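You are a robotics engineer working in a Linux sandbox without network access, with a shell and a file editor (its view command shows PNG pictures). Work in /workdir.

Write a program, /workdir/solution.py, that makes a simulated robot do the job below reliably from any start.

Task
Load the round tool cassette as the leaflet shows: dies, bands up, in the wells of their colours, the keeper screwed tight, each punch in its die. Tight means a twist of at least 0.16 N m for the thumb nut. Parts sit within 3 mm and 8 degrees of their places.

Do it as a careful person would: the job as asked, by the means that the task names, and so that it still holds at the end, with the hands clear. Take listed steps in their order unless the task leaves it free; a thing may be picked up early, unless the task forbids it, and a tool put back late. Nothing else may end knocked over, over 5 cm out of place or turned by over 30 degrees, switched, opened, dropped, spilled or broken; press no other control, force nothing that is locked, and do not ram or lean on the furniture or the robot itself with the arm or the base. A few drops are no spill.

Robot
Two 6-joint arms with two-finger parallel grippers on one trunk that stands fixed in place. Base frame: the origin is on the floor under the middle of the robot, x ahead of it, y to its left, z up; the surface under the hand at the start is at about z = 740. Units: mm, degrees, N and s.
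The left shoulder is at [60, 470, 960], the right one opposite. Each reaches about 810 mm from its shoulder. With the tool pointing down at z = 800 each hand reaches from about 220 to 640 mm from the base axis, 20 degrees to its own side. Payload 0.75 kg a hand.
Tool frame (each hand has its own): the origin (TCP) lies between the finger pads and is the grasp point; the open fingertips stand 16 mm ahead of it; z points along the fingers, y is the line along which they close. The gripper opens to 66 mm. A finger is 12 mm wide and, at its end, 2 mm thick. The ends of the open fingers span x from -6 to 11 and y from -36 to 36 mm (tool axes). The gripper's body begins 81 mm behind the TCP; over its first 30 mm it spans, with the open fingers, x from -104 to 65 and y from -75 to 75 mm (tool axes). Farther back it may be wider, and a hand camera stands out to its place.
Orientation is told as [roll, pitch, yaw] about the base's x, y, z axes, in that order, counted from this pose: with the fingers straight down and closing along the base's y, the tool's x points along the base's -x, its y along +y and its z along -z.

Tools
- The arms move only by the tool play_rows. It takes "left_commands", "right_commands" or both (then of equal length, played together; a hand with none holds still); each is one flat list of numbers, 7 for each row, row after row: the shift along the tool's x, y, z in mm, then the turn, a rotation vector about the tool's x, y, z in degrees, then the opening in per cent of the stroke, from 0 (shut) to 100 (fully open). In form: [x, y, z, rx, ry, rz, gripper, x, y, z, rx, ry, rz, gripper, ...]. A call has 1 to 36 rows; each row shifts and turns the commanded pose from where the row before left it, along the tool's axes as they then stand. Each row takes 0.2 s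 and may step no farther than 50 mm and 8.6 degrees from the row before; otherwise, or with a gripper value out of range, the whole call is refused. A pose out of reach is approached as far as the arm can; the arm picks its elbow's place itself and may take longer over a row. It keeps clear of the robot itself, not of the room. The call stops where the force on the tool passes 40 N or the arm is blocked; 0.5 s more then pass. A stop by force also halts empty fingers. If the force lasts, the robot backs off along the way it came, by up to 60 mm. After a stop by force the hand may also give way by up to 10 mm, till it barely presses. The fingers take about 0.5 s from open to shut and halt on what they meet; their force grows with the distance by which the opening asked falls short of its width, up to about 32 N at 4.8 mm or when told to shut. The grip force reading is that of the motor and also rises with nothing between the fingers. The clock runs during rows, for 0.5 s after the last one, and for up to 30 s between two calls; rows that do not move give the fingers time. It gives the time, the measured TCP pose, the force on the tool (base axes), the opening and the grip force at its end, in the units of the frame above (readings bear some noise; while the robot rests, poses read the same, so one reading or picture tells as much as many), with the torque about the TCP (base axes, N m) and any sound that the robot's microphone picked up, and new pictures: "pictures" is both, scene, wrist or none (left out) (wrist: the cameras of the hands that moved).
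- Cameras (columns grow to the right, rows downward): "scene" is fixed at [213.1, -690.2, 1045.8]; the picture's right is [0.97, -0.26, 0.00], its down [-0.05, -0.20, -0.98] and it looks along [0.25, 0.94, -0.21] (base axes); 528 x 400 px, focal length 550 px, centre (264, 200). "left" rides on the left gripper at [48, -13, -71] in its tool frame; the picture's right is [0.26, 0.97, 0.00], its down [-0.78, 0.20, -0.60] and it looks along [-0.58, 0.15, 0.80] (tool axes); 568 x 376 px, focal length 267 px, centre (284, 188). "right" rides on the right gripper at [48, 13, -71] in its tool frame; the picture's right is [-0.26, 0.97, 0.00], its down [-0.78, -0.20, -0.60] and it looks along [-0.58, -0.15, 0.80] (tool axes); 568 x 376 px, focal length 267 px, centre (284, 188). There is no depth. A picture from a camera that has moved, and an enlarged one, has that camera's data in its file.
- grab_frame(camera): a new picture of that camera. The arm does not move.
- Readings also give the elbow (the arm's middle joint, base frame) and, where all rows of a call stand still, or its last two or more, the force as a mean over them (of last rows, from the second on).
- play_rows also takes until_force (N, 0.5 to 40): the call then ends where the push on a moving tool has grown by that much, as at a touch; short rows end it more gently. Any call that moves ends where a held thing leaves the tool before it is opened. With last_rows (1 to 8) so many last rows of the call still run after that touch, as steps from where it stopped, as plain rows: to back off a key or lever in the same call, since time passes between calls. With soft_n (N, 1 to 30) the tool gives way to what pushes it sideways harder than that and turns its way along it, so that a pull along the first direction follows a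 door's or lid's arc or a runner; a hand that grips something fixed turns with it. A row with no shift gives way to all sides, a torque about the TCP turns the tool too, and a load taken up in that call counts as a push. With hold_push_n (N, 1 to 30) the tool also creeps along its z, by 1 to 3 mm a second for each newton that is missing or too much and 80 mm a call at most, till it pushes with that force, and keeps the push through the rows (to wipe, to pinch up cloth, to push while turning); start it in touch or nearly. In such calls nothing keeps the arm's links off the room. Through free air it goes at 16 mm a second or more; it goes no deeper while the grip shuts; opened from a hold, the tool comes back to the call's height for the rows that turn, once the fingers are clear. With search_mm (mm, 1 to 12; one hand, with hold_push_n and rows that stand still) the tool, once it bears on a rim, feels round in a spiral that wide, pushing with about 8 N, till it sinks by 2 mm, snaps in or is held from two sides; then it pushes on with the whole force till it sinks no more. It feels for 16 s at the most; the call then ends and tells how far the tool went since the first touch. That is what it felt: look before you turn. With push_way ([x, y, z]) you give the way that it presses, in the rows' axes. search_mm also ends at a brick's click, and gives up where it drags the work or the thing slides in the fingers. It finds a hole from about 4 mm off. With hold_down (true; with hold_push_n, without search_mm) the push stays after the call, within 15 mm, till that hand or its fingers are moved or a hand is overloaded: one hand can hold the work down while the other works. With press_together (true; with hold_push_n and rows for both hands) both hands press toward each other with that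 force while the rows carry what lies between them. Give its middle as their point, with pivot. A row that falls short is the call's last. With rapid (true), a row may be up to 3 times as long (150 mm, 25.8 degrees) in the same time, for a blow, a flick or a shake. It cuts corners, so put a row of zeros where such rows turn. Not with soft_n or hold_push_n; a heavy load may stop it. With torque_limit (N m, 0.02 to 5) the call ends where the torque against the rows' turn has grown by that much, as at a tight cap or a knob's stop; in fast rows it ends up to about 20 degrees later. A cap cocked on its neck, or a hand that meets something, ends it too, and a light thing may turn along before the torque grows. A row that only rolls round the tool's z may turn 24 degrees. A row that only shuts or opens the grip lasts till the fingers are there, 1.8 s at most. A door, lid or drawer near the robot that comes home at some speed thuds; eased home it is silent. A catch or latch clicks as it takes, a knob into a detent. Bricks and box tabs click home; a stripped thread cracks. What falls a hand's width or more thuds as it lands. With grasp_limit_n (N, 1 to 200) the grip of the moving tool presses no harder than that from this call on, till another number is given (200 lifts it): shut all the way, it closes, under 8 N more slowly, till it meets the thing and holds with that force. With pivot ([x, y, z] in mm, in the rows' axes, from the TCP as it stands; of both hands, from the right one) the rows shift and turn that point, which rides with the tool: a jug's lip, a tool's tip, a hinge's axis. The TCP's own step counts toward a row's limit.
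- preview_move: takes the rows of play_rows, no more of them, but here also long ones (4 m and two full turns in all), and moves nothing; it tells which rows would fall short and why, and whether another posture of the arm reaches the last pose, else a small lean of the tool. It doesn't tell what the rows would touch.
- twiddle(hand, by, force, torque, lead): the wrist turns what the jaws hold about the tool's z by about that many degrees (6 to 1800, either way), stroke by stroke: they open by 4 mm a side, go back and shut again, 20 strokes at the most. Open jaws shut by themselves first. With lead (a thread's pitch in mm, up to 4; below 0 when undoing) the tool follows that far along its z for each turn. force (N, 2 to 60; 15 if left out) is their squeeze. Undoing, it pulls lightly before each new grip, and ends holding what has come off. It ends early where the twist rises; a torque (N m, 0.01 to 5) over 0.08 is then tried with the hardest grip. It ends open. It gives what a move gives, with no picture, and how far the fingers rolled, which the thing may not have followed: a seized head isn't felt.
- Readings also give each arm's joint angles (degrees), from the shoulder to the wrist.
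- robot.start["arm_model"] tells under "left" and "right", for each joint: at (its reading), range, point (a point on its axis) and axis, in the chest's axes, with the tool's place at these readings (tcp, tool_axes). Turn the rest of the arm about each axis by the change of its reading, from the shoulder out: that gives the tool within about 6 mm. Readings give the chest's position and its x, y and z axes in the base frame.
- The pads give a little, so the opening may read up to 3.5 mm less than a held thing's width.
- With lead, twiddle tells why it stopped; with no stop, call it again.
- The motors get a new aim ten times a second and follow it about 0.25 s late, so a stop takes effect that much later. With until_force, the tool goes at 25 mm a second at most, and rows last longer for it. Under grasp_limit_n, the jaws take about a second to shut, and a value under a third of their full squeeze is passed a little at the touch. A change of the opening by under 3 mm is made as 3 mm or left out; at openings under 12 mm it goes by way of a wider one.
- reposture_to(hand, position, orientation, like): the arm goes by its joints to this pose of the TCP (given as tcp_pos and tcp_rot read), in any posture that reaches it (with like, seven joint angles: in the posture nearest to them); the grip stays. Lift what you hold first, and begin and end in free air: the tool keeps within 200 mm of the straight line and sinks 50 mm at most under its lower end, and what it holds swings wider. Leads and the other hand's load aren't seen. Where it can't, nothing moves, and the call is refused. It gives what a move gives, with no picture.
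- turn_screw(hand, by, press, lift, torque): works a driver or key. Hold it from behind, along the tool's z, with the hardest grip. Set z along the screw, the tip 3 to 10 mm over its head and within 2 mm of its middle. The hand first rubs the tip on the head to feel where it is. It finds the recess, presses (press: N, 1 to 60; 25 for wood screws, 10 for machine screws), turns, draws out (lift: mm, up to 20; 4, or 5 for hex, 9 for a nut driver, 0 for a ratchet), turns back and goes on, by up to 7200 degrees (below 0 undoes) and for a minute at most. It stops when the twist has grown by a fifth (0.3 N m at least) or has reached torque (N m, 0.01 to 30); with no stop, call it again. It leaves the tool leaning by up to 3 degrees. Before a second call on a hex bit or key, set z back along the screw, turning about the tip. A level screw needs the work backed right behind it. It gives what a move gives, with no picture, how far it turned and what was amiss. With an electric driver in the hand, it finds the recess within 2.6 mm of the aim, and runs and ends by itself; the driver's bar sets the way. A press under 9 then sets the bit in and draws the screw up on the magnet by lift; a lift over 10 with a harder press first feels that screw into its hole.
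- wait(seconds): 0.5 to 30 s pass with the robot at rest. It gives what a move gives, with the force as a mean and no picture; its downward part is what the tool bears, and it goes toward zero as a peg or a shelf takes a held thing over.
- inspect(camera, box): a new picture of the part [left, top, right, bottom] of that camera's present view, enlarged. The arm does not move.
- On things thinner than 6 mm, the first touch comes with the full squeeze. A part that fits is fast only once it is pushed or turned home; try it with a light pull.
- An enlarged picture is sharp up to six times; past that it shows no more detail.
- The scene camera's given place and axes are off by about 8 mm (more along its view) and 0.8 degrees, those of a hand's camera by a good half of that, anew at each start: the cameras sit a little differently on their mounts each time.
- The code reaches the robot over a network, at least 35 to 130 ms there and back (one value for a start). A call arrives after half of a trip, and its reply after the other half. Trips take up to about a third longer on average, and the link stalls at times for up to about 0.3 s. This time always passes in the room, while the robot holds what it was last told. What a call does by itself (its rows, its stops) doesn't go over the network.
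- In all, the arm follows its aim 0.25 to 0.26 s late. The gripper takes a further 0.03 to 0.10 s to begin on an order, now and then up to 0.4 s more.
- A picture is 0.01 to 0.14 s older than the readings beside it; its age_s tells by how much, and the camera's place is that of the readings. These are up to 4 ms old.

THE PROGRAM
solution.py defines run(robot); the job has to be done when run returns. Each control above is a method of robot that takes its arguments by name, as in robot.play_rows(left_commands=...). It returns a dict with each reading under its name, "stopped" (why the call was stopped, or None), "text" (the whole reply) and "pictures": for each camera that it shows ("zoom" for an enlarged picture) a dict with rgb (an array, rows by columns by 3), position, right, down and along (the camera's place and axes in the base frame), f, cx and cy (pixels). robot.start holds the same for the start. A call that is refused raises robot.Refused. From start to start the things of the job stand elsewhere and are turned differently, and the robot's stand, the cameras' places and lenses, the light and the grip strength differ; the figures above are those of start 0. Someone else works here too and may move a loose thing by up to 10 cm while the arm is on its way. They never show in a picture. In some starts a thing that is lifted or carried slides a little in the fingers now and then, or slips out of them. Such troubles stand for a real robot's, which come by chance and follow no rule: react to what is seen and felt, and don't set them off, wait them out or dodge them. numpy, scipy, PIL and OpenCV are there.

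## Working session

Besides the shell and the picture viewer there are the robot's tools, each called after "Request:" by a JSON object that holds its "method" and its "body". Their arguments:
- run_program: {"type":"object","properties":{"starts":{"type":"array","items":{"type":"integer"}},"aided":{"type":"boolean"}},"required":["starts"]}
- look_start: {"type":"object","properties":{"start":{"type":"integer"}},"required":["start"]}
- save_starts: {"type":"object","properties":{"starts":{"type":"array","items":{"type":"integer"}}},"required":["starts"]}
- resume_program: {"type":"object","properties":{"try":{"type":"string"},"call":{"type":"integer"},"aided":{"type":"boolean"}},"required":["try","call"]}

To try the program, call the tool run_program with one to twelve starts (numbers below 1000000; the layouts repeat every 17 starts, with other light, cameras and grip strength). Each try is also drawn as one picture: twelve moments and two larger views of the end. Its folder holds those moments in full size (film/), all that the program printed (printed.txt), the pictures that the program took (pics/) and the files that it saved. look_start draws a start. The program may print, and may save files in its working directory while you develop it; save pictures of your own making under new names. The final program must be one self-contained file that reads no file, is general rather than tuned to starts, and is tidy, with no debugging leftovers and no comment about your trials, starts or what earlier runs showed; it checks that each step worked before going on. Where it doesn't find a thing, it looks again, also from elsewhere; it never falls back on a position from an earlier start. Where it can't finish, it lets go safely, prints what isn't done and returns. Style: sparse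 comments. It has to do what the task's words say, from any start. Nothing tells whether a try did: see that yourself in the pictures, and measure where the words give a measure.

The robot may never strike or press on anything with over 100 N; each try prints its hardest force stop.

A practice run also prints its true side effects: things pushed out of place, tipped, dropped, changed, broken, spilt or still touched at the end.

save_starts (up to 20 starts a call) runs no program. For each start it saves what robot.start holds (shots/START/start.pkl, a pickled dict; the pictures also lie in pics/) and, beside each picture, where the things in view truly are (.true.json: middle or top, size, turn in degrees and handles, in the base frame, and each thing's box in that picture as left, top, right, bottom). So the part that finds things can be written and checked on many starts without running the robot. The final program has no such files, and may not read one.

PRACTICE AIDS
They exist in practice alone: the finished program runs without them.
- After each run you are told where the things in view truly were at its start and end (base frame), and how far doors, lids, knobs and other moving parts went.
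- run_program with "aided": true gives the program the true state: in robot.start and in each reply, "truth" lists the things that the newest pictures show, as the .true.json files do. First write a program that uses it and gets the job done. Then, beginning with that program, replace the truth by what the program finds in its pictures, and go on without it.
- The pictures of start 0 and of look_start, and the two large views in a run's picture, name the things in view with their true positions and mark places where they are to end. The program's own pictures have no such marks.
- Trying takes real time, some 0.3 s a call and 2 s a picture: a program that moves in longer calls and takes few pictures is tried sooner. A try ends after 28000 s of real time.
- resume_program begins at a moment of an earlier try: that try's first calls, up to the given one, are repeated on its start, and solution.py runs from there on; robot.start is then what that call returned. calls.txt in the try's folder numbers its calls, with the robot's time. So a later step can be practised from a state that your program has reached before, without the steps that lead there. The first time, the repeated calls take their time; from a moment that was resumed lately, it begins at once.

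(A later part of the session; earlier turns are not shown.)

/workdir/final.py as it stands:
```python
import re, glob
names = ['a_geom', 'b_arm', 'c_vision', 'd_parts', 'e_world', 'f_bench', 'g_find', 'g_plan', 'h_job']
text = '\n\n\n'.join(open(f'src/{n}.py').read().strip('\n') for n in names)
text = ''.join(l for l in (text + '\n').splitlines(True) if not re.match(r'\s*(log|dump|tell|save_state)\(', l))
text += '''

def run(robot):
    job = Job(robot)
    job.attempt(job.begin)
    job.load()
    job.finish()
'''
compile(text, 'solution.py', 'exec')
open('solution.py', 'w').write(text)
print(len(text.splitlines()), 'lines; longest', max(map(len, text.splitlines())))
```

```bash
cd /workdir && cat src/a_geom.py src/b_arm.py
```

```text
"""Loads the round tool cassette: dies, keeper, thumb nut, punches."""
import itertools
import math

import cv2
import numpy as np
from scipy.spatial import ConvexHull
from scipy.spatial.transform import Rotation

EX, EY, EZ = np.eye(3)
DOWN = np.diag([-1.0, 1.0, -1.0])


# ---------------------------------------------------------------- geometry

def unit(v):
    v = np.asarray(v, float)
    return v / np.maximum(np.linalg.norm(v, axis=-1, keepdims=True), 1e-12)


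def norm(v):
    return float(np.linalg.norm(v))


def rot(v):
    return cv2.Rodrigues(np.radians(np.asarray(v, float)))[0]


def rotvec(R):
    return Rotation.from_matrix(R).as_rotvec(degrees=True)


def heading(deg):
    return np.array([math.cos(math.radians(deg)), math.sin(math.radians(deg)), 0.0])


def bearing(v):
    return math.degrees(math.atan2(v[1], v[0]))


def wrap(deg, period=360.0):
    return (deg + period / 2) % period - period / 2


def swing(a, b):
    """The least rotation that turns direction a into b."""
    c = np.cross(a, b)
    return rot(unit(c) * math.degrees(math.atan2(norm(c), np.dot(a, b))))


def pose(R=None, p=(0, 0, 0)):
    T = np.eye(4)
    if R is not None:
        T[:3, :3] = R
    T[:3, 3] = p
    return T


def inv(T):
    return pose(T[:3, :3].T, -T[:3, :3].T @ T[:3, 3])


def apply(T, X):
    return np.asarray(X, float) @ T[:3, :3].T + T[:3, 3]


def twist(v):
    return pose(rot(v[3:]), v[:3])


def untwist(T):
    return np.r_[T[:3, 3], rotvec(T[:3, :3])]


def shifted(T, d):
    T = np.array(T)
    T[..., :3, 3] += d
    return T


def blend(A, B, s):
    turn = rot(s * rotvec(B[:3, :3] @ A[:3, :3].T))
    return pose(turn @ A[:3, :3], A[:3, 3] + s * (B[:3, 3] - A[:3, 3]))


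def hand_axes(yaw, lean):
    """Fingers down, leaning by `lean` so that they point along `yaw`."""
    return rot(EZ * yaw) @ rot(-EY * lean) @ DOWN


# ---------------------------------------------------------------- the arms

def turns(axis, deg):
    """Rotations about the y (1) or z (2) axis, for an array of angles."""
    a = np.radians(deg)
    R = np.zeros(np.shape(a) + (3, 3))
    i, j = (axis + 1) % 3, (axis + 2) % 3
    R[..., axis, axis] = 1
    R[..., i, i] = R[..., j, j] = np.cos(a)
    R[..., j, i], R[..., i, j] = np.sin(a), -np.sin(a)
    return R


class Chain:
    """Waist, shoulder, elbow, forearm roll, wrist pitch and wrist roll of one arm."""

    def __init__(self, model, chest):
        point, tcp = apply(chest, model['point']), apply(chest, model['tcp'])
        self.shoulder, upper = point[1], point[3] - point[1]
        self.upper, self.fore, self.hand = norm(upper), norm(point[5] - point[3]), norm(tcp - point[5])
        bend = math.degrees(math.acos(upper[2] / self.upper)) - model['at'][1]
        limits = np.delete(model['range'], 2, axis=0) + np.array([0, bend, -bend, 0, 0, 0])[:, None]
        self.low = np.maximum(limits[:, 0] + 6, [-110, -60, 20, -100, 15, -180])
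        self.high = np.minimum(limits[:, 1] - [6, 2, 6, 6, 6, 6], [110, 90, 140, 100, 120, 180])

    def forward(self, q):
        q = np.moveaxis(np.asarray(q, float), -1, 0)
        waist = turns(2, q[0])
        fore = waist @ turns(1, q[1] + q[2])
        T = np.zeros(q.shape[1:] + (4, 4))
        T[..., :3, :3] = fore @ turns(2, q[3]) @ turns(1, q[4]) @ turns(2, q[5])
        T[..., :3, 3] = (self.shoulder + self.upper * (waist @ turns(1, q[1]))[..., 2]
                         + self.fore * fore[..., 2] + self.hand * T[..., :3, 2])
        T[..., 3, 3] = 1
        return T

    def inverse(self, T):
        """Joint angles; a pose out of reach gives a straight elbow."""
        w = np.moveaxis(T[..., :3, 3] - self.hand * T[..., :3, 2] - self.shoulder, -1, 0)
        cos = ((w ** 2).sum(0) - self.upper ** 2 - self.fore ** 2) / (2 * self.upper * self.fore)
        elbow = np.arccos(np.clip(cos, -1, 1))
        shoulder = np.arctan2(np.hypot(w[0], w[1]), w[2]) - np.arctan2(
            self.fore * np.sin(elbow), self.upper + self.fore * np.cos(elbow))
        waist = np.arctan2(w[1], w[0])
        fore = turns(2, np.degrees(waist)) @ turns(1, np.degrees(shoulder + elbow))
        M = np.swapaxes(fore, -1, -2) @ T[..., :3, :3]
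        return np.degrees(np.stack([waist, shoulder, elbow, np.arctan2(M[..., 1, 2], M[..., 0, 2]),
                                    np.arccos(np.clip(M[..., 2, 2], -1, 1)),
                                    np.arctan2(M[..., 2, 1], -M[..., 2, 0])], -1))

    def room(self, q):
        """Degrees left to the nearest joint limit."""
        return np.minimum(q - self.low, self.high - q).min(-1)

    def jacobian(self, q, point=(0, 0, 0)):
        T = self.forward(q + np.vstack([np.zeros(6), 0.01 * np.eye(6)]))
        p = T[:, :3, :3] @ np.asarray(point, float) + T[:, :3, 3]
        return np.c_[p[1:] - p[0], rotvec(T[1:, :3, :3] @ T[0, :3, :3].T)].T / 0.01


class Belief:
    """One Kalman filter for the errors of both arms and the places of the parts."""

    def __init__(self):
        self.x, self.P, self.slots = np.zeros(0), np.zeros((0, 0)), {}

    def reset(self, name, value, sigma):
        if name not in self.slots:
            self.slots[name] = np.arange(len(value)) + len(self.x)
            self.x, self.P = np.pad(self.x, (0, len(value))), np.pad(self.P, (0, len(value)))
        i = self.slots[name]
        self.x[i], self.P[i], self.P[:, i] = value, 0, 0
        self.loosen(name, sigma)

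    def loosen(self, name, sigma):
        i = self.slots[name]
        self.P[i, i] += np.square(sigma)

    def __getitem__(self, name):
        return self.x[self.slots[name]]

    def linearise(self, names, model, x):
        """The pose that `model` predicts from the state x, and its slopes as twists."""
        split = lambda y: [y[self.slots[name]] for name in names]
        T, J = model(*split(x)), np.zeros((6, len(x)))
        for i in np.concatenate([self.slots[name] for name in names]):
            y = x.copy()
            y[i] += 0.01
            J[:, i] = untwist(inv(T) @ model(*split(y))) / 0.01
        return T, J

    def predict(self, names, model):
        T, J = self.linearise(names, model, self.x)
        return T, J @ self.P @ J.T

    def update(self, names, model, seen, noise):
        x = self.x
        for _ in range(3):
            T, J = self.linearise(names, model, x)
            gain = self.P @ J.T @ np.linalg.inv(J @ self.P @ J.T + noise)
            x = self.x + gain @ (J @ (x - self.x) - untwist(inv(seen) @ T))
        self.x, self.P = x, self.P - gain @ J @ self.P
        self.P = (self.P + self.P.T) / 2


def between(A, B):
    """Poses from A (left out) to B, no farther apart than a row may step."""
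    step = untwist(inv(A) @ B)
    n = math.ceil(max(norm(step[:3]) / 49.5, norm(step[3:]) / 8.5, 1e-6))
    return [blend(A, B, (i + 1) / n) for i in range(n)]


class Blocked(Exception):
    """A step could not be done as planned."""


class Arm:
    """Moves one hand to true poses, making up for the joints' offsets, friction and sag."""

    STROKE = 66.0
    FRICTION = np.array([0.14, 1.1, 0.38, 0.15, 0.2, 0.12])
    # joint offsets, camera mount, shift of the whole arm, bending of the joints under their load
    ERRORS = np.r_[[2, 1.5, 1.5, 3, 3, 3], [4, 4, 5, 0.4, 0.4, 0.5], [2, 2, 4], [0, 0.04, 0.06, 0.1, 0.1, 0]]

    def __init__(self, robot, side, belief):
        self.robot, self.side, self.belief = robot, side, belief
        self.sign = 1 if side == 'left' else -1
        start = robot.start
        self.chain = Chain(start['arm_model'][side], pose(np.array(start['chest axes']).T, start['chest position']))
        belief.reset(side, 0 * self.ERRORS, self.ERRORS)
        self.note(start)
        camera = View(start['pictures'][side]).T
        self.mount = pose(self.read[:3, :3].T @ camera[:3, :3], (48.0, -12.6 * self.sign, -71.1))
        self.camera_shift = (self.read @ self.mount - camera)[:3, 3]
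        self.gains = white_balance(View(start['pictures'][side]))
        self.opening, self.load, self.grasp = self.STROKE, None, None
        self.play = np.c_[np.zeros(6), self.FRICTION]
        self.play_cov = np.array([np.diag([0.0, (0.03 + 0.12 * f) ** 2]) for f in self.FRICTION])
        self.lose_aim()

    def note(self, reply):
        get = lambda name: reply[self.side + '_' + name]
        self.read = pose(Rotation.from_euler('xyz', get('tcp_rot'), degrees=True).as_matrix() @ DOWN, get('tcp_pos'))
        self.q, self.gap, self.reply = self.chain.inverse(self.read), get('finger_gap'), reply

    def lose_aim(self):
        """After the robot has steered by itself, the commanded pose is only known roughly."""
        self.aim = self.read.copy()
        self.play[:, 0] = 0
        self.play_cov[:, 0, 0] = 1.0
        self.play_cov[:, 0, 1] = self.play_cov[:, 1, 0] = 0

    def offsets(self, q, errors):
        lever = (self.chain.forward(q + 0.01 * np.eye(6))[:, 2, 3] - self.chain.forward(q)[2, 3]) / 0.01
        return errors[:6] + errors[15:] * lever

    def tool(self, q=None, errors=None):
        q = self.q if q is None else q
        errors = self.belief[self.side] if errors is None else errors
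        return shifted(self.chain.forward(q + self.offsets(q, errors)), errors[12:15])

    def eye(self, errors=None):
        errors = self.belief[self.side] if errors is None else errors
        return self.mount @ twist(errors[6:12])

    def joints(self, T):
        """The readings at which the tool truly stands at T (one pose or many)."""
        errors = self.belief[self.side]
        T = np.array(T)
        T[..., :3, 3] -= errors[12:15]
        q = self.chain.inverse(T)
        return q - (self.offsets(q - errors[:6], errors) if q.ndim == 1 else errors[:6])

    def reaches(self, T):
        q = self.joints(T)
        return (self.chain.room(q) >= 0) & (q[..., 2] + self.belief[self.side][2] > 12)

    def send(self, aims, **options):
        for first in range(0, len(aims), 36):
            rows = []
            for T in aims[first:first + 36]:
                rows += [*untwist(inv(self.aim) @ T), 100 * self.opening / self.STROKE]
                self.aim = T
            self.note(self.robot.play_rows(**{self.side + '_commands': [float(v) for v in rows]}, **options))
            if self.reply['stopped'] or 'out of reach' in self.reply['text']:
                self.lose_aim()
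                raise Blocked(f"{self.side} hand: {self.reply['stopped'] or 'out of reach'}")

    def follow(self, path, rest=1, learn=True, **options):
        """Play a path of joint readings, each joint's command leading it by its friction."""
        start, lead = self.q, self.chain.inverse(self.aim) - self.q
        aims, way, mark = [self.aim], np.zeros(6), start
        for q in path:
            moving = np.abs(q - mark) > 0.04
            way, mark = np.where(moving, np.sign(q - mark), way), np.where(moving, q, mark)
            lead = np.where(way != 0, self.play[:, 0] + way * self.play[:, 1], lead)
            aims += between(aims[-1], self.chain.forward(q + lead))
        self.send(aims[1:] + aims[-1:] * rest, **options)
        travel = np.abs(self.q - start)
        self.belief.loosen(self.side, np.r_[0.004 * np.sqrt(travel + travel[:3].sum()), np.zeros(15)])
        self.play_cov[:, 0, 0] += 0.03 ** 2 + (0.008 * norm(travel[:5]) + 0.002 * travel[5]) ** 2
        for j in np.flatnonzero(way) if learn else ():
            if travel[j] > 0.08 or way[j] * (path[-1][j] - self.q[j]) > 0.06:
                h, P = np.array([1.0, way[j]]), self.play_cov[j]
                gain = P @ h / (h @ P @ h + 0.08 ** 2)
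                self.play[j] += gain * np.clip(path[-1][j] + lead[j] - self.q[j] - h @ self.play[j], -3, 3)
                P -= np.outer(gain, h @ P)
        self.play[:, 1] = np.clip(self.play[:, 1], 0.5 * self.FRICTION, 2 * self.FRICTION)

    def straight(self, start, goal, step=25.0):
        """A path along a straight line that slows down towards its end."""
        d = untwist(inv(start) @ goal)
        n = math.ceil(1.5 * max(norm(d[:3]) / step, norm(d[3:]) / 7, 0.1))
        return [self.joints(blend(start, goal, math.sin(math.pi / 2 * (k + 1) / n))) for k in range(n)]

    def sweep(self, corners):
        """A path through these joint readings that starts and ends gently."""
        fine = np.vstack([np.linspace(a, b, 20, endpoint=False) for a, b in zip(corners, corners[1:])] + [corners[-1]])
        T = self.chain.forward(fine)
        shift = np.linalg.norm(np.diff(T[:, :3, 3], axis=0), axis=1)
        turn = np.linalg.norm(rotvec(T[1:, :3, :3] @ np.swapaxes(T[:-1, :3, :3], 1, 2)), axis=1)
        rows = np.r_[0, np.cumsum(np.maximum(np.maximum(shift / 40, turn / 7.8), 1e-6))]
        speed = np.r_[0.4, np.ones(max(math.ceil(rows[-1] - 1.2), 0)), 0.6, 0.2]
        at = np.cumsum(speed) / speed.sum() * rows[-1]
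        return list(np.array([np.interp(at, rows, joint) for joint in fine.T]).T)

    def line(self, goal, step=25.0, **options):
        self.follow(self.straight(self.tool(), goal, step), **options)

    def corner(self, first, goal, step=25.0):
        self.follow(self.straight(self.tool(), first, step) + self.straight(first, goal))

    def settle(self, goal, point, within, tries=5):
        """Nudge the joints till `point` of the tool stands over its place; its height matters little."""
        weight = np.array([3, 3, 0.4, 1.5, 1.5, 1.0])
        for left in range(tries, -1, -1):
            now = self.tool()
            miss = np.r_[apply(goal, point) - apply(now, point), rotvec(goal[:3, :3] @ now[:3, :3].T)]
            if not left or (norm(miss[:2]) < within and abs(miss[2]) < 2.5 and norm(miss[3:]) < 1.2):
                return norm(miss[:2])
            A = np.vstack([weight[:, None] * self.chain.jacobian(self.q, point), np.diag([1, 4, 2, 1, 1, 1])])
            self.follow([self.q + np.linalg.lstsq(A, np.r_[weight * miss, np.zeros(6)], rcond=None)[0]])

    def relax(self):
        """Stop pressing on whatever the hand touches, but do not turn the wrist back."""
        q = np.r_[(self.q + self.play[:, 0])[:5], self.chain.inverse(self.aim)[5]]
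        self.send(between(self.aim, self.chain.forward(q)))

    def roll(self, to, step=23.9, **options):
        """Turn the wrist alone. False if the torque stopped it."""
        by = to - self.chain.inverse(self.aim)[5]
        n = math.ceil(abs(by) / step + 1e-6)
        try:
            self.send([self.aim @ pose(rot(EZ * by * min(k, n) / n)) for k in range(1, n + 2)], **options)
        except Blocked:
            if 'torque' not in (self.reply['stopped'] or ''):
                raise
        return not self.reply['stopped']

    def twist(self):
        """The torque against the wrist's roll, the joint's own friction included."""
        return -np.dot(self.reply[self.side + '_torque'], self.read[:3, 2])

    def fingers(self, opening, **options):
        self.opening = min(opening, self.STROKE)
        self.send([self.aim] * 2, **options)

    def look(self, at=None, radius=0.0):
        """A picture from the hand; with `at`, an enlarged one of that ball."""
        if at is None:
            picture = self.robot.grab_frame(camera=self.side)['pictures'][self.side]
        else:
            wide = View(self.robot.start['pictures'][self.side])
            wide.T = self.tool() @ self.eye()
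            ring = at + radius * np.array([wide.T[:3, :2] @ heading(a)[:2] for a in range(0, 360, 45)])
            uv = wide.project(ring)
            low, high = np.clip(uv.min(0), 0, wide.size - 40), np.clip(uv.max(0), 40, wide.size)
            box = [float(v) for v in (*low, *np.maximum(high, low + 20))]
            picture = self.robot.inspect(camera=self.side, box=box)['pictures']['zoom']
        return self.own(View(picture, self.gains))

    def own(self, view):
        """Give a picture from this hand its true camera pose."""
        if view.arm is None:
            view.arm, self.q = self, self.chain.inverse(shifted(view.T, self.camera_shift) @ inv(self.mount))
        view.T = self.tool() @ self.eye()
        return view
```

```bash
cd /workdir && cat src/d_parts.py src/f_bench.py
```

```text
# ---------------------------------------------------------------- the parts

WELLS = {'red': 90.0, 'yellow': 210.0, 'blue': 330.0}
WELL_RING, BASE_TOP, POST_TOP, STUD_TOP = 33.0, 18.0, 46.0, 58.0
TIP_LENGTH = 16.0
TIP_WIDTH = {'red': 14.0, 'yellow': 13.0, 'blue': 7.0}


def base_shape():
    s = Shape()
    s.solid(59.9, 0, BASE_TOP - 0.8)
    s.solid(7.5, BASE_TOP, POST_TOP - 0.8)
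    s.solid(3.7, POST_TOP, STUD_TOP - 0.8)
    for colour, angle in WELLS.items():
        at = WELL_RING * heading(angle)
        s.circle(22.4, BASE_TOP, colour, 1, at)
        s.circle(18.43, BASE_TOP, colour, -1, at)
    s.circle(59.2, BASE_TOP, weight=0.5)
    s.circle(3.0, STUD_TOP, weight=0.5)
    return s


def die_shape(colour):
    s = Shape()
    s.solid(17.0, 1.0, 25.0)
    s.circle(17.05, 15.0, colour, 1)
    s.circle(17.05, 23.1, colour, -1)
    s.circle(16.0, 26.0)
    s.circle(17.0, 25.0, weight=0.5)
    s.circle(17.0, 1.0, weight=0.5)
    s.circle(16.0, 0.0)
    if colour == 'yellow':
        s.hexagon(15.4, 26.0)
    else:
        s.circle(TIP_WIDTH[colour] / 2 + 1.22, 26.0)
    s.flank(17.05, 15.0, 23.0, colour)
    s.flank(17.0, 1.0, 15.0, weight=0.5)
    return s


def punch_shape(colour):
    s = Shape()
    r = TIP_WIDTH[colour] / 2
    s.solid(9.0, TIP_LENGTH + 0.4, 61.0)
    s.solid(r, 0.3, TIP_LENGTH + 0.4)
    s.circle(9.05, 46.0, colour, 1)
    s.circle(9.05, 58.1, colour, -1)
    s.circle(8.0, 62.0)
    s.circle(9.0, 61.0, weight=0.5)
    s.circle(9.0, TIP_LENGTH + 0.4)
    s.flank(9.05, 46.0, 58.0, colour)
    s.flank(9.0, TIP_LENGTH, 46.0)
    if colour != 'yellow':
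        s.circle(r, 0.3)
        s.flank(r, 0.5, TIP_LENGTH)
    return s


def hexagon_tip_shape():
    s = Shape()
    s.solids = punch_shape('yellow').solids
    s.hexagon(TIP_WIDTH['yellow'], 0.0)
    for angle in range(0, 360, 60):
        corner = heading(angle) * TIP_WIDTH['yellow'] / math.sqrt(3)
        s.line(corner, corner + TIP_LENGTH * EZ)
    return s


def keeper_shape(holes=True):
    s = Shape()
    s.solid(49.0, 0.5, 4.3, bores=[(WELL_RING * heading(angle)[:2], 10.0) for angle in WELLS.values()])
    s.solid(13.0, 4.3, 16.3)
    s.circle(48.4, 5.0, weight=0.5)
    s.circle(49.0, 4.3)
    s.circle(49.0, 0.5, weight=0.5)
    s.circle(12.3, 17.0)
    s.circle(13.0, 5.0, weight=0.5)
    s.flank(13.0, 5.0, 16.0)
    if holes:
        s.hexagon(15.8, 17.0)
        for angle in WELLS.values():
            s.circle(11.1, 5.0, at=WELL_RING * heading(angle))
    return s


def nut_shape():
    s = Shape()
    s.solid(15.0, 6.0, 15.3)
    s.solid(8.0, 0.3, 6.0)
    s.circle(15.25, 6.0, 'brass', weight=0.5)
    s.circle(14.37, 16.0)
    s.circle(5.28, 16.0)
    s.circle(8.0, 0.3)
    s.flank(15.25, 6.0, 15.0, 'brass')
    return s


def stand_shape():
    s = Shape()
    for x in range(-48, 49, 24):
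        s.solid(25.0, 0.0, 23.0, (x, 0))
    top = [(73, -28, 24), (73, 28, 24), (-73, 28, 24), (-73, -28, 24)]
    for a, b in zip(top, top[1:] + top[:1]):
        s.line(a, b, 'brass')
    for x, r in ((-45, 7.7), (0, 8.2), (45, 4.2)):
        s.circle(r, 24.0, 'dark', at=(x, 0), weight=0.5)
    return s


def finger_corners(gap, grow=0.0):
    """Corners of both fingers in the tool frame, level by level from the tip."""
    levels = [(15.2, -1.3, 8.5, 0.0, 1.8), (-7.0, -8.5, 13.0, 1.8, 11.8), (-24.0, -15.0, 19.0, 3.5, 21.0),
              (-47.0, -27.0, 28.0, 5.5, 29.0), (-62.0, -22.0, 22.0, 6.0, 29.0)]
    return [np.array([[(x, side * (gap / 2 + y), z + grow) for x in (back - grow, front + grow)
                       for y in (inner - grow, outer + grow)] for z, back, front, inner, outer in levels])
            for side in (1, -1)]


def finger_hulls(gap):
    return [Hull(corners.reshape(-1, 3)) for corners in finger_corners(gap, 0.8)]


def fingers_shape(gap):
    s = Shape()
    rim = np.array([(12.8, 11.58, -7.0), (8.45, 1.62, 15.04), (8.45, 0.03, 15.04),
                    (-1.25, -0.13, 14.68), (-14.05, 3.44, -21.0)]) + gap / 2 * EY
    for points in (rim, (rim * (1, -1, 1))[::-1]):
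            s.line(a, b, 'dark')
    return s


# ---------------------------------------------------------------- seeing and moving

class Bench:
    """The two arms, the parts, and the ways to look at them and to move among them."""

    def __init__(self, robot):
        self.robot, self.belief = robot, Belief()
        self.arms = [Arm(robot, side, self.belief) for side in ('left', 'right')]
        part = lambda *args: Part(self.belief, *args)
        self.base, self.stand = part('base', base_shape()), part('stand', stand_shape())
        self.keeper, self.nut = part('keeper', keeper_shape()), part('nut', nut_shape())
        self.dies = {c: part('die', die_shape(c), c) for c in WELLS}
        self.punches = {c: part('punch', punch_shape(c), c) for c in ('yellow', 'red', 'blue')}
        self.loading = [*self.dies.values(), self.keeper, self.nut, *self.punches.values()]
        self.parts = [self.base, self.stand, *self.loading]
        self.wall = LEAFLET

    def seat(self, part, turn=None):
        """The part's place in the frame of the base."""
        at = WELL_RING * heading(WELLS[part.colour]) if part.colour else np.zeros(3)
        return pose(rot(EZ * (part.turn if turn is None else turn)), at + part.seat_z * EZ)

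    def where(self, part):
        return self.base.T @ self.seat(part) if part.state == 'seated' else part.T

    def summit(self):
        """How high the base stands with all that sits in it."""
        return max([STUD_TOP] + [part.seat_z + part.height for part in self.loading if part.state == 'seated'])

    def shape_of(self, part):
        """The base is seen together with what sits in it."""
        if part is not self.base:
            return part.shape
        shape = base_shape()
        for p in self.loading:
            if p.state == 'seated':
                shape.add(keeper_shape(holes=False) if p is self.keeper else p.shape, self.seat(p))
        return shape

    def blocks(self, *without):
        return [block for part in self.parts if part.state not in ('lost', 'held') and part not in without
                for block in part.blocks(self.where(part))]

    def sight(self, view, part):
        """Tell the view which known things may hide this part."""
        arm = view.arm
        others = [p for p in self.parts if p is not part
                  and (p.state in ('loose', 'askew') or (p.state == 'seated' and part is not self.base))]
        view.blockers = [(inv(arm.eye()), finger) for finger in finger_hulls(arm.gap)]
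        view.blockers += [(inv(view.T) @ self.where(p), p.shape) for p in others]
        if arm.load and arm.load is not part:
            view.blockers.append((inv(arm.eye()) @ arm.grasp, arm.load.shape))
        return view

    def find_camera(self, arm, view):
        """Where the camera sits on the hand, from how it sees the fingers."""
        model = lambda errors: inv(arm.eye(errors))
        prior, cov = self.belief.predict([arm.side], model)
        reach = 3 * math.sqrt(cov[0, 0] + cov[1, 1]) + 1
        C, info, score = locate(view, fingers_shape(arm.gap), prior, cov, reach, 4 * cov + 0.03 * np.eye(6))
        if score > 0.4:
            self.belief.update([arm.side], model, C, noise_of(info, C))
        log('camera', arm.side, round(score, 2), self.belief[arm.side][6:12])

    def in_camera(self, arm, part):
        model = lambda errors, place: inv(arm.tool(errors=errors) @ arm.eye(errors)) @ part.model(place)
        return [arm.side, part.name], model

    def match(self, view, part, reach):
        """Fit the part near where it is expected: its pose, the information and the score of the fit."""
        names, model = self.in_camera(view.arm, part)
        prior, cov = self.belief.predict(names, model)
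        shape, freedom = self.shape_of(part), 4 * cov + np.diag(np.square([5, 5, 3, 0.7, 0.7, 4]))
        C, info, score = locate(self.sight(view, part), shape, prior, cov, reach, freedom)
        if not part.period or part.pitch or part.kind == 'punch':
            return C, info, score
        doubt = math.sqrt(cov[5, 5])
        T = spin(view, shape, C, min(part.period, 30 + 5 * doubt))
        turned = refine(view, shape, T, T, freedom, 0.8)
        if doubt > 25:
            self.belief.x[self.belief.slots[part.name][3]] += untwist(inv(prior) @ turned[0])[5]
        return turned if doubt > 25 or turned[2] > score + (0.02 if doubt > 3 else 0.06) else (C, info, score)

    def accept(self, view, part, C, info, score):
        """Tell the filter about a good fit. A part that has moved must not upset what is known of the arm."""
        names, model = self.in_camera(view.arm, part)
        prior, cov = self.belief.predict(names, model)
        miss, odd = untwist(inv(C) @ prior), surprise(prior, cov, C, info)
        log('fit', part.name, part.pitch, round(score, 2), 'miss', miss, 'surprise', round(odd, 1))
        dump(view, self.shape_of(part), C)
        if score < 0.42:
            return False
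        if odd > 4.5:
            self.belief.loosen(part.name, [norm(miss[:3]), norm(miss[:3]), 0, norm(miss[3:])])
            odd = surprise(*self.belief.predict(names, model), C, info)
        if odd > 9:
            return False
        self.belief.update(names, model, C, noise_of(info, C) * max(1, odd / 3.5) ** 2)
        return True

    def observe(self, arm, part, slack=5.0):
        """Look closely at the part where it should be. Gives the view if it is there."""
        cov = self.belief.predict(*self.in_camera(arm, part))[1]
        reach = min(3 * math.sqrt(np.linalg.eigvalsh(cov[:3, :3])[-1]) + slack, 45.0)
        view = arm.look(part.middle, part.size + reach)
        return arm.own(view) if self.accept(view, part, *self.match(view, part, reach)) else None

    def fit_tilted(self, view, part, prior, about, cov, tilts):
        """Fit a part that may have tipped about the pose `about` (its own frame)."""
        best = locate(view, part.shape, prior, cov, 6.0, cov)
        if best[2] < 0.55:
            starts = [slide(view, part.shape, prior @ about @ pose(rot(tilt)) @ inv(about), 14)[0] for tilt in tilts]
            other = max((refine(view, part.shape, T, T, 9 * cov, 2.0) for T in starts), key=lambda fit: fit[2])
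            best = other if other[2] > best[2] + 0.04 else best
        dump(view, part.shape, best[0])
        return best[0], best[2]

    def judge(self, part, T):
        """Note a part that was seen at T as seated or as askew."""
        off = untwist(inv(self.base.T @ self.seat(part)) @ T)
        turn = wrap(off[5], part.period) if part.period else 0.0
        fits = norm(off[:2]) < 2.8 and abs(off[2]) < (1.8 if part is self.nut else 2.5) and norm(off[3:5]) < 5
        log('judge', part.name, off, fits)
        if fits and part is self.dies['yellow']:
            part.turn += turn
        level = unit(np.cross(T[:3, 2], EZ)) if not part.period and abs(T[2, 2]) < 0.99 else T[:3, 1]
        part.state, part.askew = 'seated' if fits else 'askew', pose(swing(T[:3, 1], level) @ T[:3, :3], T[:3, 3])

    def check(self, view, part):
        """Measure how a part that is seated or askew really sits. It is lost if it isn't there."""
        prior = self.where(part)
        cov = np.diag(np.square([0.7, 0.7, 2.5, 1.5, 1.5, 5] if part.state == 'seated' else [2, 2, 3, 4, 4, 5]))
        tilts = [0 * EZ] + [14 * heading(a) for a in range(0, 360, 60)]
        about = pose(None, part.height / 2 * EZ)
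        C, score = self.fit_tilted(self.sight(view, part), part, inv(view.T) @ prior, about, cov, tilts)
        log('check', part.name, round(score, 2), untwist(inv(prior) @ view.T @ C))
        if score < 0.4:
            part.lose(prior[:3, 3])
            raise Blocked(f'the {part.name} is not seen where it was left')
        self.judge(part, view.T @ C)

    def weigh_up(self, arm):
        """Measure how the held part sits in the fingers. False if it can't be made out."""
        part = arm.load
        view = self.sight(arm.look(apply(arm.tool() @ arm.grasp, part.height / 2 * EZ), part.size + 9), part)
        about = pose(arm.grasp[:3, :3].T, apply(inv(arm.grasp), part.pad))
        ways = np.array([untwist(about @ twist(0.01 * way) @ inv(about)) / 0.01 for way in np.diag([3, 0.6, 3, 1, 6, 1])])
        cov = ways.T @ ways + np.diag([0, 0, 0, 0, 0, 4.0])
        C, score = self.fit_tilted(view, part, inv(arm.eye()) @ arm.grasp, about, cov, [EY * a for a in range(-32, 33, 8)])
        log('held', part.name, round(score, 2), untwist(inv(inv(arm.eye()) @ arm.grasp) @ C), 'gap', arm.gap)
        if score > 0.42:
            arm.grasp = arm.eye() @ C
        return score > 0.42

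    def find_flats(self, arm):
        """Measure how the hexagon tip of the held punch is turned."""
        view = self.sight(arm.look(apply(arm.tool() @ arm.grasp, 8 * EZ), 17), arm.load)
        shape, prior = hexagon_tip_shape(), inv(arm.eye()) @ arm.grasp
        C = spin(view, shape, prior, 60)
        C, _, score = refine(view, shape, C, C, np.diag(np.square([0.4, 0.4, 0.6, 0.05, 0.05, 6])), 0.8)
        log('flats', round(score, 2), untwist(inv(prior) @ C))
        dump(view, shape, C)
        if score > 0.3:
            arm.grasp = arm.grasp @ pose(rot(EZ * wrap(untwist(inv(prior) @ C)[5], 60)))

    def park(self, arm):
        home = pose(hand_axes(-25 * arm.sign, 0), (270, 440 * arm.sign, 1090))
        if norm((arm.tool() - home)[:3, 3]) > 50:
            self.fly(arm, home)

    def travel(self, arm, goal):
        self.park(next(other for other in self.arms if other is not arm))
        self.fly(arm, goal)

    def fly(self, arm, goal):
        """Rise clear, swing over by the joints and come down to the goal."""
        skin = np.vstack([hand_skin(arm.gap), apply(arm.grasp, arm.load.skin())]) if arm.load else hand_skin(arm.gap)
        blocks, now, best = self.blocks(), arm.tool(), None
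        least = 72 - min((skin @ T[2, :3]).min() for T in (now, goal))
        for level in [0] * (norm((goal - now)[:2, 3]) < 60) + [least + more for more in (0, 25, 60, 110, 170)]:
            ends = []
            for T in (now, goal):
                rise = max(TABLE + level - T[2, 3], 0)
                inward = unit((arm.chain.shoulder - T[:3, 3]) * (1, 1, 0))
                tops = [shifted(T, rise * EZ + k * rise * inward) for k in (0, 0.15, 0.4, 0.8)]
                ends.append(next((top for top in tops if arm.joints(top)[2] > min(22, arm.joints(T)[2] - 0.1)), tops[-1]))
            path = arm.sweep(np.array([arm.q] + [arm.joints(T) for T in (*ends, goal)]))
            poses = np.array([now] + [arm.tool(q) for q in path])
            gaps = clearance(poses, skin, blocks, self.wall).min(1)
            wanted = [gap - 3 + 0.2 * np.linalg.norm(poses[:, :3, 3] - T[:3, 3], axis=1)
                      for gap, T in ((gaps[0], now), (gaps[-1], goal))]
            room = (gaps - np.minimum(np.minimum(*wanted), 22)).min()
            if best is None or room > best[0]:
                best = room, path
            if room >= 0:
                break
        log('travel', arm.side, goal[:3, 3], 'level', round(level), 'room', round(best[0], 1), 'rows', len(best[1]))
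        arm.follow(best[1], rest=2)
```

```bash
cd /workdir && cat src/e_world.py src/rec.py exp.py && python3 final.py && grep -n "truth\|open(\|pickle\|log(" solution.py
```

```text
# ---------------------------------------------------------------- the table

TABLE, LEAFLET, TRUNK_FRONT, TRUNK_TOP = 740.0, 570.0, 165.0, 890.0
PAD = np.array([3.0, 0.0, 10.0])


def pitch_of(T):
    return round(math.degrees(math.acos(np.clip(T[2, 2], -1, 1))) / 90) * 90


class Part:
    """A thing that is lost, loose on the table, held, seated in the base, or askew: at rest in any other way.

    Its frame stands on its foot, with z along its axis."""

    # radius, height, height and width of the grip, height of its foot in the cassette, of its mouth
    SIZES = {'base': (60.0, 58.0, 52.0, 8.0, 0.0, 0.0), 'die': (17.0, 26.0, 17.5, 34.0, 6.0, 18.0),
             'keeper': (49.0, 17.0, 13.0, 26.0, 32.0, 46.0), 'nut': (15.0, 16.0, 9.0, 30.0, 49.0, 58.0),
             'punch': (9.0, 62.0, 48.0, 18.0, 16.0, 32.0), 'stand': (78.0, 24.0, 0.0, 0.0, 0.0, 0.0)}

    def __init__(self, belief, kind, shape, colour=None):
        self.belief, self.kind, self.shape, self.colour = belief, kind, shape, colour
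        self.name = f'{colour} {kind}' if colour else kind
        self.radius, self.height, self.hold, self.width, self.seat_z, self.mouth_z = self.SIZES[kind]
        self.period = {'base': 360.0, 'keeper': 120.0, 'stand': 360.0}.get(kind, 60.0 if colour == 'yellow' else 0.0)
        self.size = math.hypot(self.radius, self.height / 2)
        self.pad = PAD - (2.5 * EX if kind == 'nut' else 0)
        self.relay_cost = 6.0 if kind == 'punch' else 2.5
        # how far it may be left to sink into its seat by itself
        self.drop = 4.5 if kind == 'die' else 0.0
        self.state, self.last, self.doubted = 'lost', None, False
        self.pitch, self.turn, self.askew = 0, 0.0, None

    def grip_height(self, T):
        return self.hold if pitch_of(T) == 0 else self.height / 2

    def rest(self, pitch):
        """How the part lies on the table: upright (0), on its side (90) or on its head (180)."""
        lift = {0: 0.0, 90: self.radius, 180: self.height}[abs(pitch)]
        return pose(rot(EY * pitch), lift * EZ)

    def model(self, place):
        return pose(rot(EZ * place[3]), place[:3]) @ self.rest(self.pitch)

    @property
    def T(self):
        return self.askew if self.state == 'askew' else self.model(self.belief[self.name])

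    @property
    def middle(self):
        return apply(self.T, self.height / 2 * EZ)

    def put(self, at, yaw, pitch, sigma, turn_sigma=60.0):
        self.pitch, self.state = pitch, 'loose'
        self.belief.reset(self.name, [at[0], at[1], TABLE, yaw], [sigma, sigma, 1.0, turn_sigma])

    def lose(self, near):
        self.state, self.last = 'lost', near

    def blocks(self, T=None):
        """Rounded boxes that cover it: x, y, yaw, half length, half width, radius, top."""
        T = self.T if T is None else T
        if self.kind == 'stand':
            return [(T[0, 3], T[1, 3], bearing(T[:3, 0]), 73.0, 28.0, 2.0, T[2, 3] + self.height)]
        if abs(T[2, 2]) < 0.5:
            x, y, z = apply(T, self.height / 2 * EZ)
            return [(x, y, bearing(T[:3, 2]), self.height / 2, self.radius, 0.0, z + self.radius)]
        ends = [(r, apply(T, [(x, y, low - 0.8), (x, y, high + 0.8)])) for x, y, r, low, high, _ in self.shape.solids]
        return [(*end[0, :2], 0.0, 0.0, 0.0, r, end[:, 2].max()) for r, end in ends]

    def skin(self):
        return np.array([r * heading(a) + z * EZ for _, _, r, low, high, _ in self.shape.solids
                         for z in (low, high) for a in np.arange(0, 360, 360 // int(4 + r / 2))])


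def hand_skin(gap):
    """Points all over the underside of the hand, in the tool frame."""
    points = []
    for corners in finger_corners(gap):
        corners = np.concatenate([corners, (corners[:, :2] + corners[:, 2:]) / 2], axis=1)
        for low, high, n in zip(corners, corners[1:], (4, 2, 2, 1)):
            points += [low + (high - low) * k / n for k in range(n)]
    for back, front, side, z in ((-25, 22, 77, -78), (35, 62, 27, -69), (35, 65, 27, -92), (-106, -40, 27, -93),
                                 (-108, -106, 27, -148)):
        x, y = np.meshgrid(np.linspace(back, front, 2 + (front - back) // 25), np.linspace(-side, side, side // 7 + 1))
        points.append(np.c_[x.ravel(), y.ravel(), np.full(x.size, z)])
    return np.vstack(points)


def clearance(poses, points, blocks, wall):
    """For each pose and point, the distance to the table, the leaning leaflet, the trunk and the blocks."""
    X = (points @ np.swapaxes(poses[..., :3, :3], -1, -2) + poses[..., None, :3, 3]).astype(np.float32)
    x, y, z = X[..., 0], X[..., 1], X[..., 2]
    gap = np.minimum(z - TABLE, 0.9 * (wall + 0.45 * (z - TABLE) - x))
    gap = np.minimum(gap, np.maximum(x - TRUNK_FRONT, z - TRUNK_TOP))
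    low, high = X.reshape(-1, 3).min(0) - 30, X.reshape(-1, 3).max(0) + 30
    for bx, by, yaw, length, width, radius, top in blocks:
        span = length + width + radius
        if top < low[2] or bx + span < low[0] or bx - span > high[0] or by + span < low[1] or by - span > high[1]:
            continue
        c, s = np.float32(heading(yaw)[:2])
        dx, dy = x - np.float32(bx), y - np.float32(by)
        along, across = np.abs(c * dx + s * dy) - np.float32(length), np.abs(c * dy - s * dx) - np.float32(width)
        aside = np.hypot(np.maximum(along, 0), np.maximum(across, 0)) - np.float32(radius + 2.5)
        gap = np.minimum(gap, np.maximum(aside, z - np.float32(top)))
    return gap


def above(T, height):
    """A pose higher up, and so far back that a leaning hand still sees where it is going."""
    y = T[..., :3, 1]
    ahead = unit(np.cross(y, EZ))
    lean = np.arcsin(np.clip(-T[..., 2, 0], -1, 1))
    return shifted(T, height * (np.cross(ahead, y) - ahead * np.tan(np.maximum(lean - 0.25, 0))[..., None]))


import pickle, time
np.set_printoptions(precision=2, suppress=True, linewidth=200)
LOG = open('log.txt', 'w'); DUMPS = [0]; REC = [None]
def log(*a):
    print(f'[{REC[0].n if REC[0] else 0} {REC[0].clock if REC[0] else 0:.0f}s]', *a, file=LOG, flush=True)
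def dump(view, shape, C):
    im = np.clip(view.rgb, 0, 255).astype(np.uint8)[..., ::-1].copy()
    X = shape.outline(inv(C)[:3, 3])[0]; Y = apply(C, X)
    for u, o in zip(view.pixel(Y), view.open_to(Y)):
        if np.abs(u).max() < 3000: cv2.circle(im, (int((u[0] - .5) * 16), int((u[1] - .5) * 16)), 16, (0, 255, 0) if o else (255, 0, 255), -1, cv2.LINE_AA, 4)
    DUMPS[0] += 1; cv2.imwrite(f'fit_{REC[0].n:03d}_{DUMPS[0]:03d}.jpg', im)
class Recorder:
    def __init__(s, robot):
        s._r = robot; s.start = robot.start; s.Refused = robot.Refused; s.f = open('log.pkl', 'wb'); s.n = 0; REC[0] = s; s.truth = {}; s.clock = 0
        s.put('start', {}, robot.start)
    def put(s, name, kw, r):
        r = dict(r); s.clock = r.get('clock', s.clock)
        for t in r.get('truth') or (): s.truth[t['name']] = t
        if r.get('pictures'):
            r['pictures'] = {k: dict(v, rgb=cv2.imencode('.png', np.ascontiguousarray(v['rgb']))[1]) for k, v in r['pictures'].items()}
        pickle.dump((name, kw, r), s.f); s.f.flush()
    def __getattr__(s, name):
        def call(**kw):
            r = getattr(s._r, name)(**kw); s.n += 1; s.put(name, kw, r); return r
        return call
def truth_name(p, T):
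    for n in T:
        if (p.kind in n.split()[-1:] or (p.kind == 'keeper' and 'keeper' in n)) and (not p.colour or p.colour in n): return n
def from_truth(b, robot):
    for p in b.parts:
        n = truth_name(p, robot.truth)
        if n and robot.truth[n]['tilt'] < 10: p.put(robot.truth[n]['centre'], robot.truth[n]['yaw'], 0, 3.0, 3.0)


def save_state(b):
    d = dict(belief=b.belief.__dict__, start={k: v for k, v in b.robot.start.items() if k != 'truth'}, truth=b.robot.truth, n=b.robot.n,
             arms=[{k: (v.name if k == 'load' and v else v) for k, v in a.__dict__.items() if k not in ('robot', 'belief', 'chain', 'reply')} for a in b.arms],
             tight=b.tight, felt=b.felt, wall=b.wall, parts=[{k: v for k, v in p.__dict__.items() if k not in ('belief', 'shape')} for p in b.parts])
    pickle.dump(d, open(f'state_{b.robot.n:03d}.pkl', 'wb')); log('state saved')
def load_state(robot, path):
    d = pickle.load(open(path, 'rb')); now = robot.start; robot.start = d['start']; robot.n = d['n']; robot.truth = d['truth']
    b = Job(robot); b.tight, b.wall = d.get('tight', False), d.get('wall', 570); b.belief.__dict__.update(d['belief']); b.felt = d.get('felt', 0.0)
    for p, s in zip(b.parts, d['parts']): p.__dict__.update({k: s[k] for k in ('pitch', 'turn', 'state', 'last', 'askew')})
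    for a, s in zip(b.arms, d['arms']):
        a.__dict__.update(s); a.load = next((p for p in b.parts if p.name == s['load']), None)
    return b
def tell(b, *parts):
    for p in parts:
        t = b.robot.truth.get(truth_name(p, b.robot.truth)); T = b.where(p) if p.state not in ('lost', 'held') else np.eye(4)
        log('TRUTH', p.name, *([t['centre'], t['yaw'], t['tilt']] if t else []), '| believed', p.state, p.pitch, apply(T, p.height / 2 * EZ), round(bearing(T[:3, 2 if p.pitch == 90 else 0])))
def text(r):
    return ' | '.join(l for l in r['text'].split('\n') if not any(k in l for k in ('chest', 'elbow', 'joint angles', 'joints allow')))




def run(robot):
    job = Job(Recorder(robot))
    job.attempt(job.begin)
    job.load()
    job.finish()
1877 lines; longest 128
```

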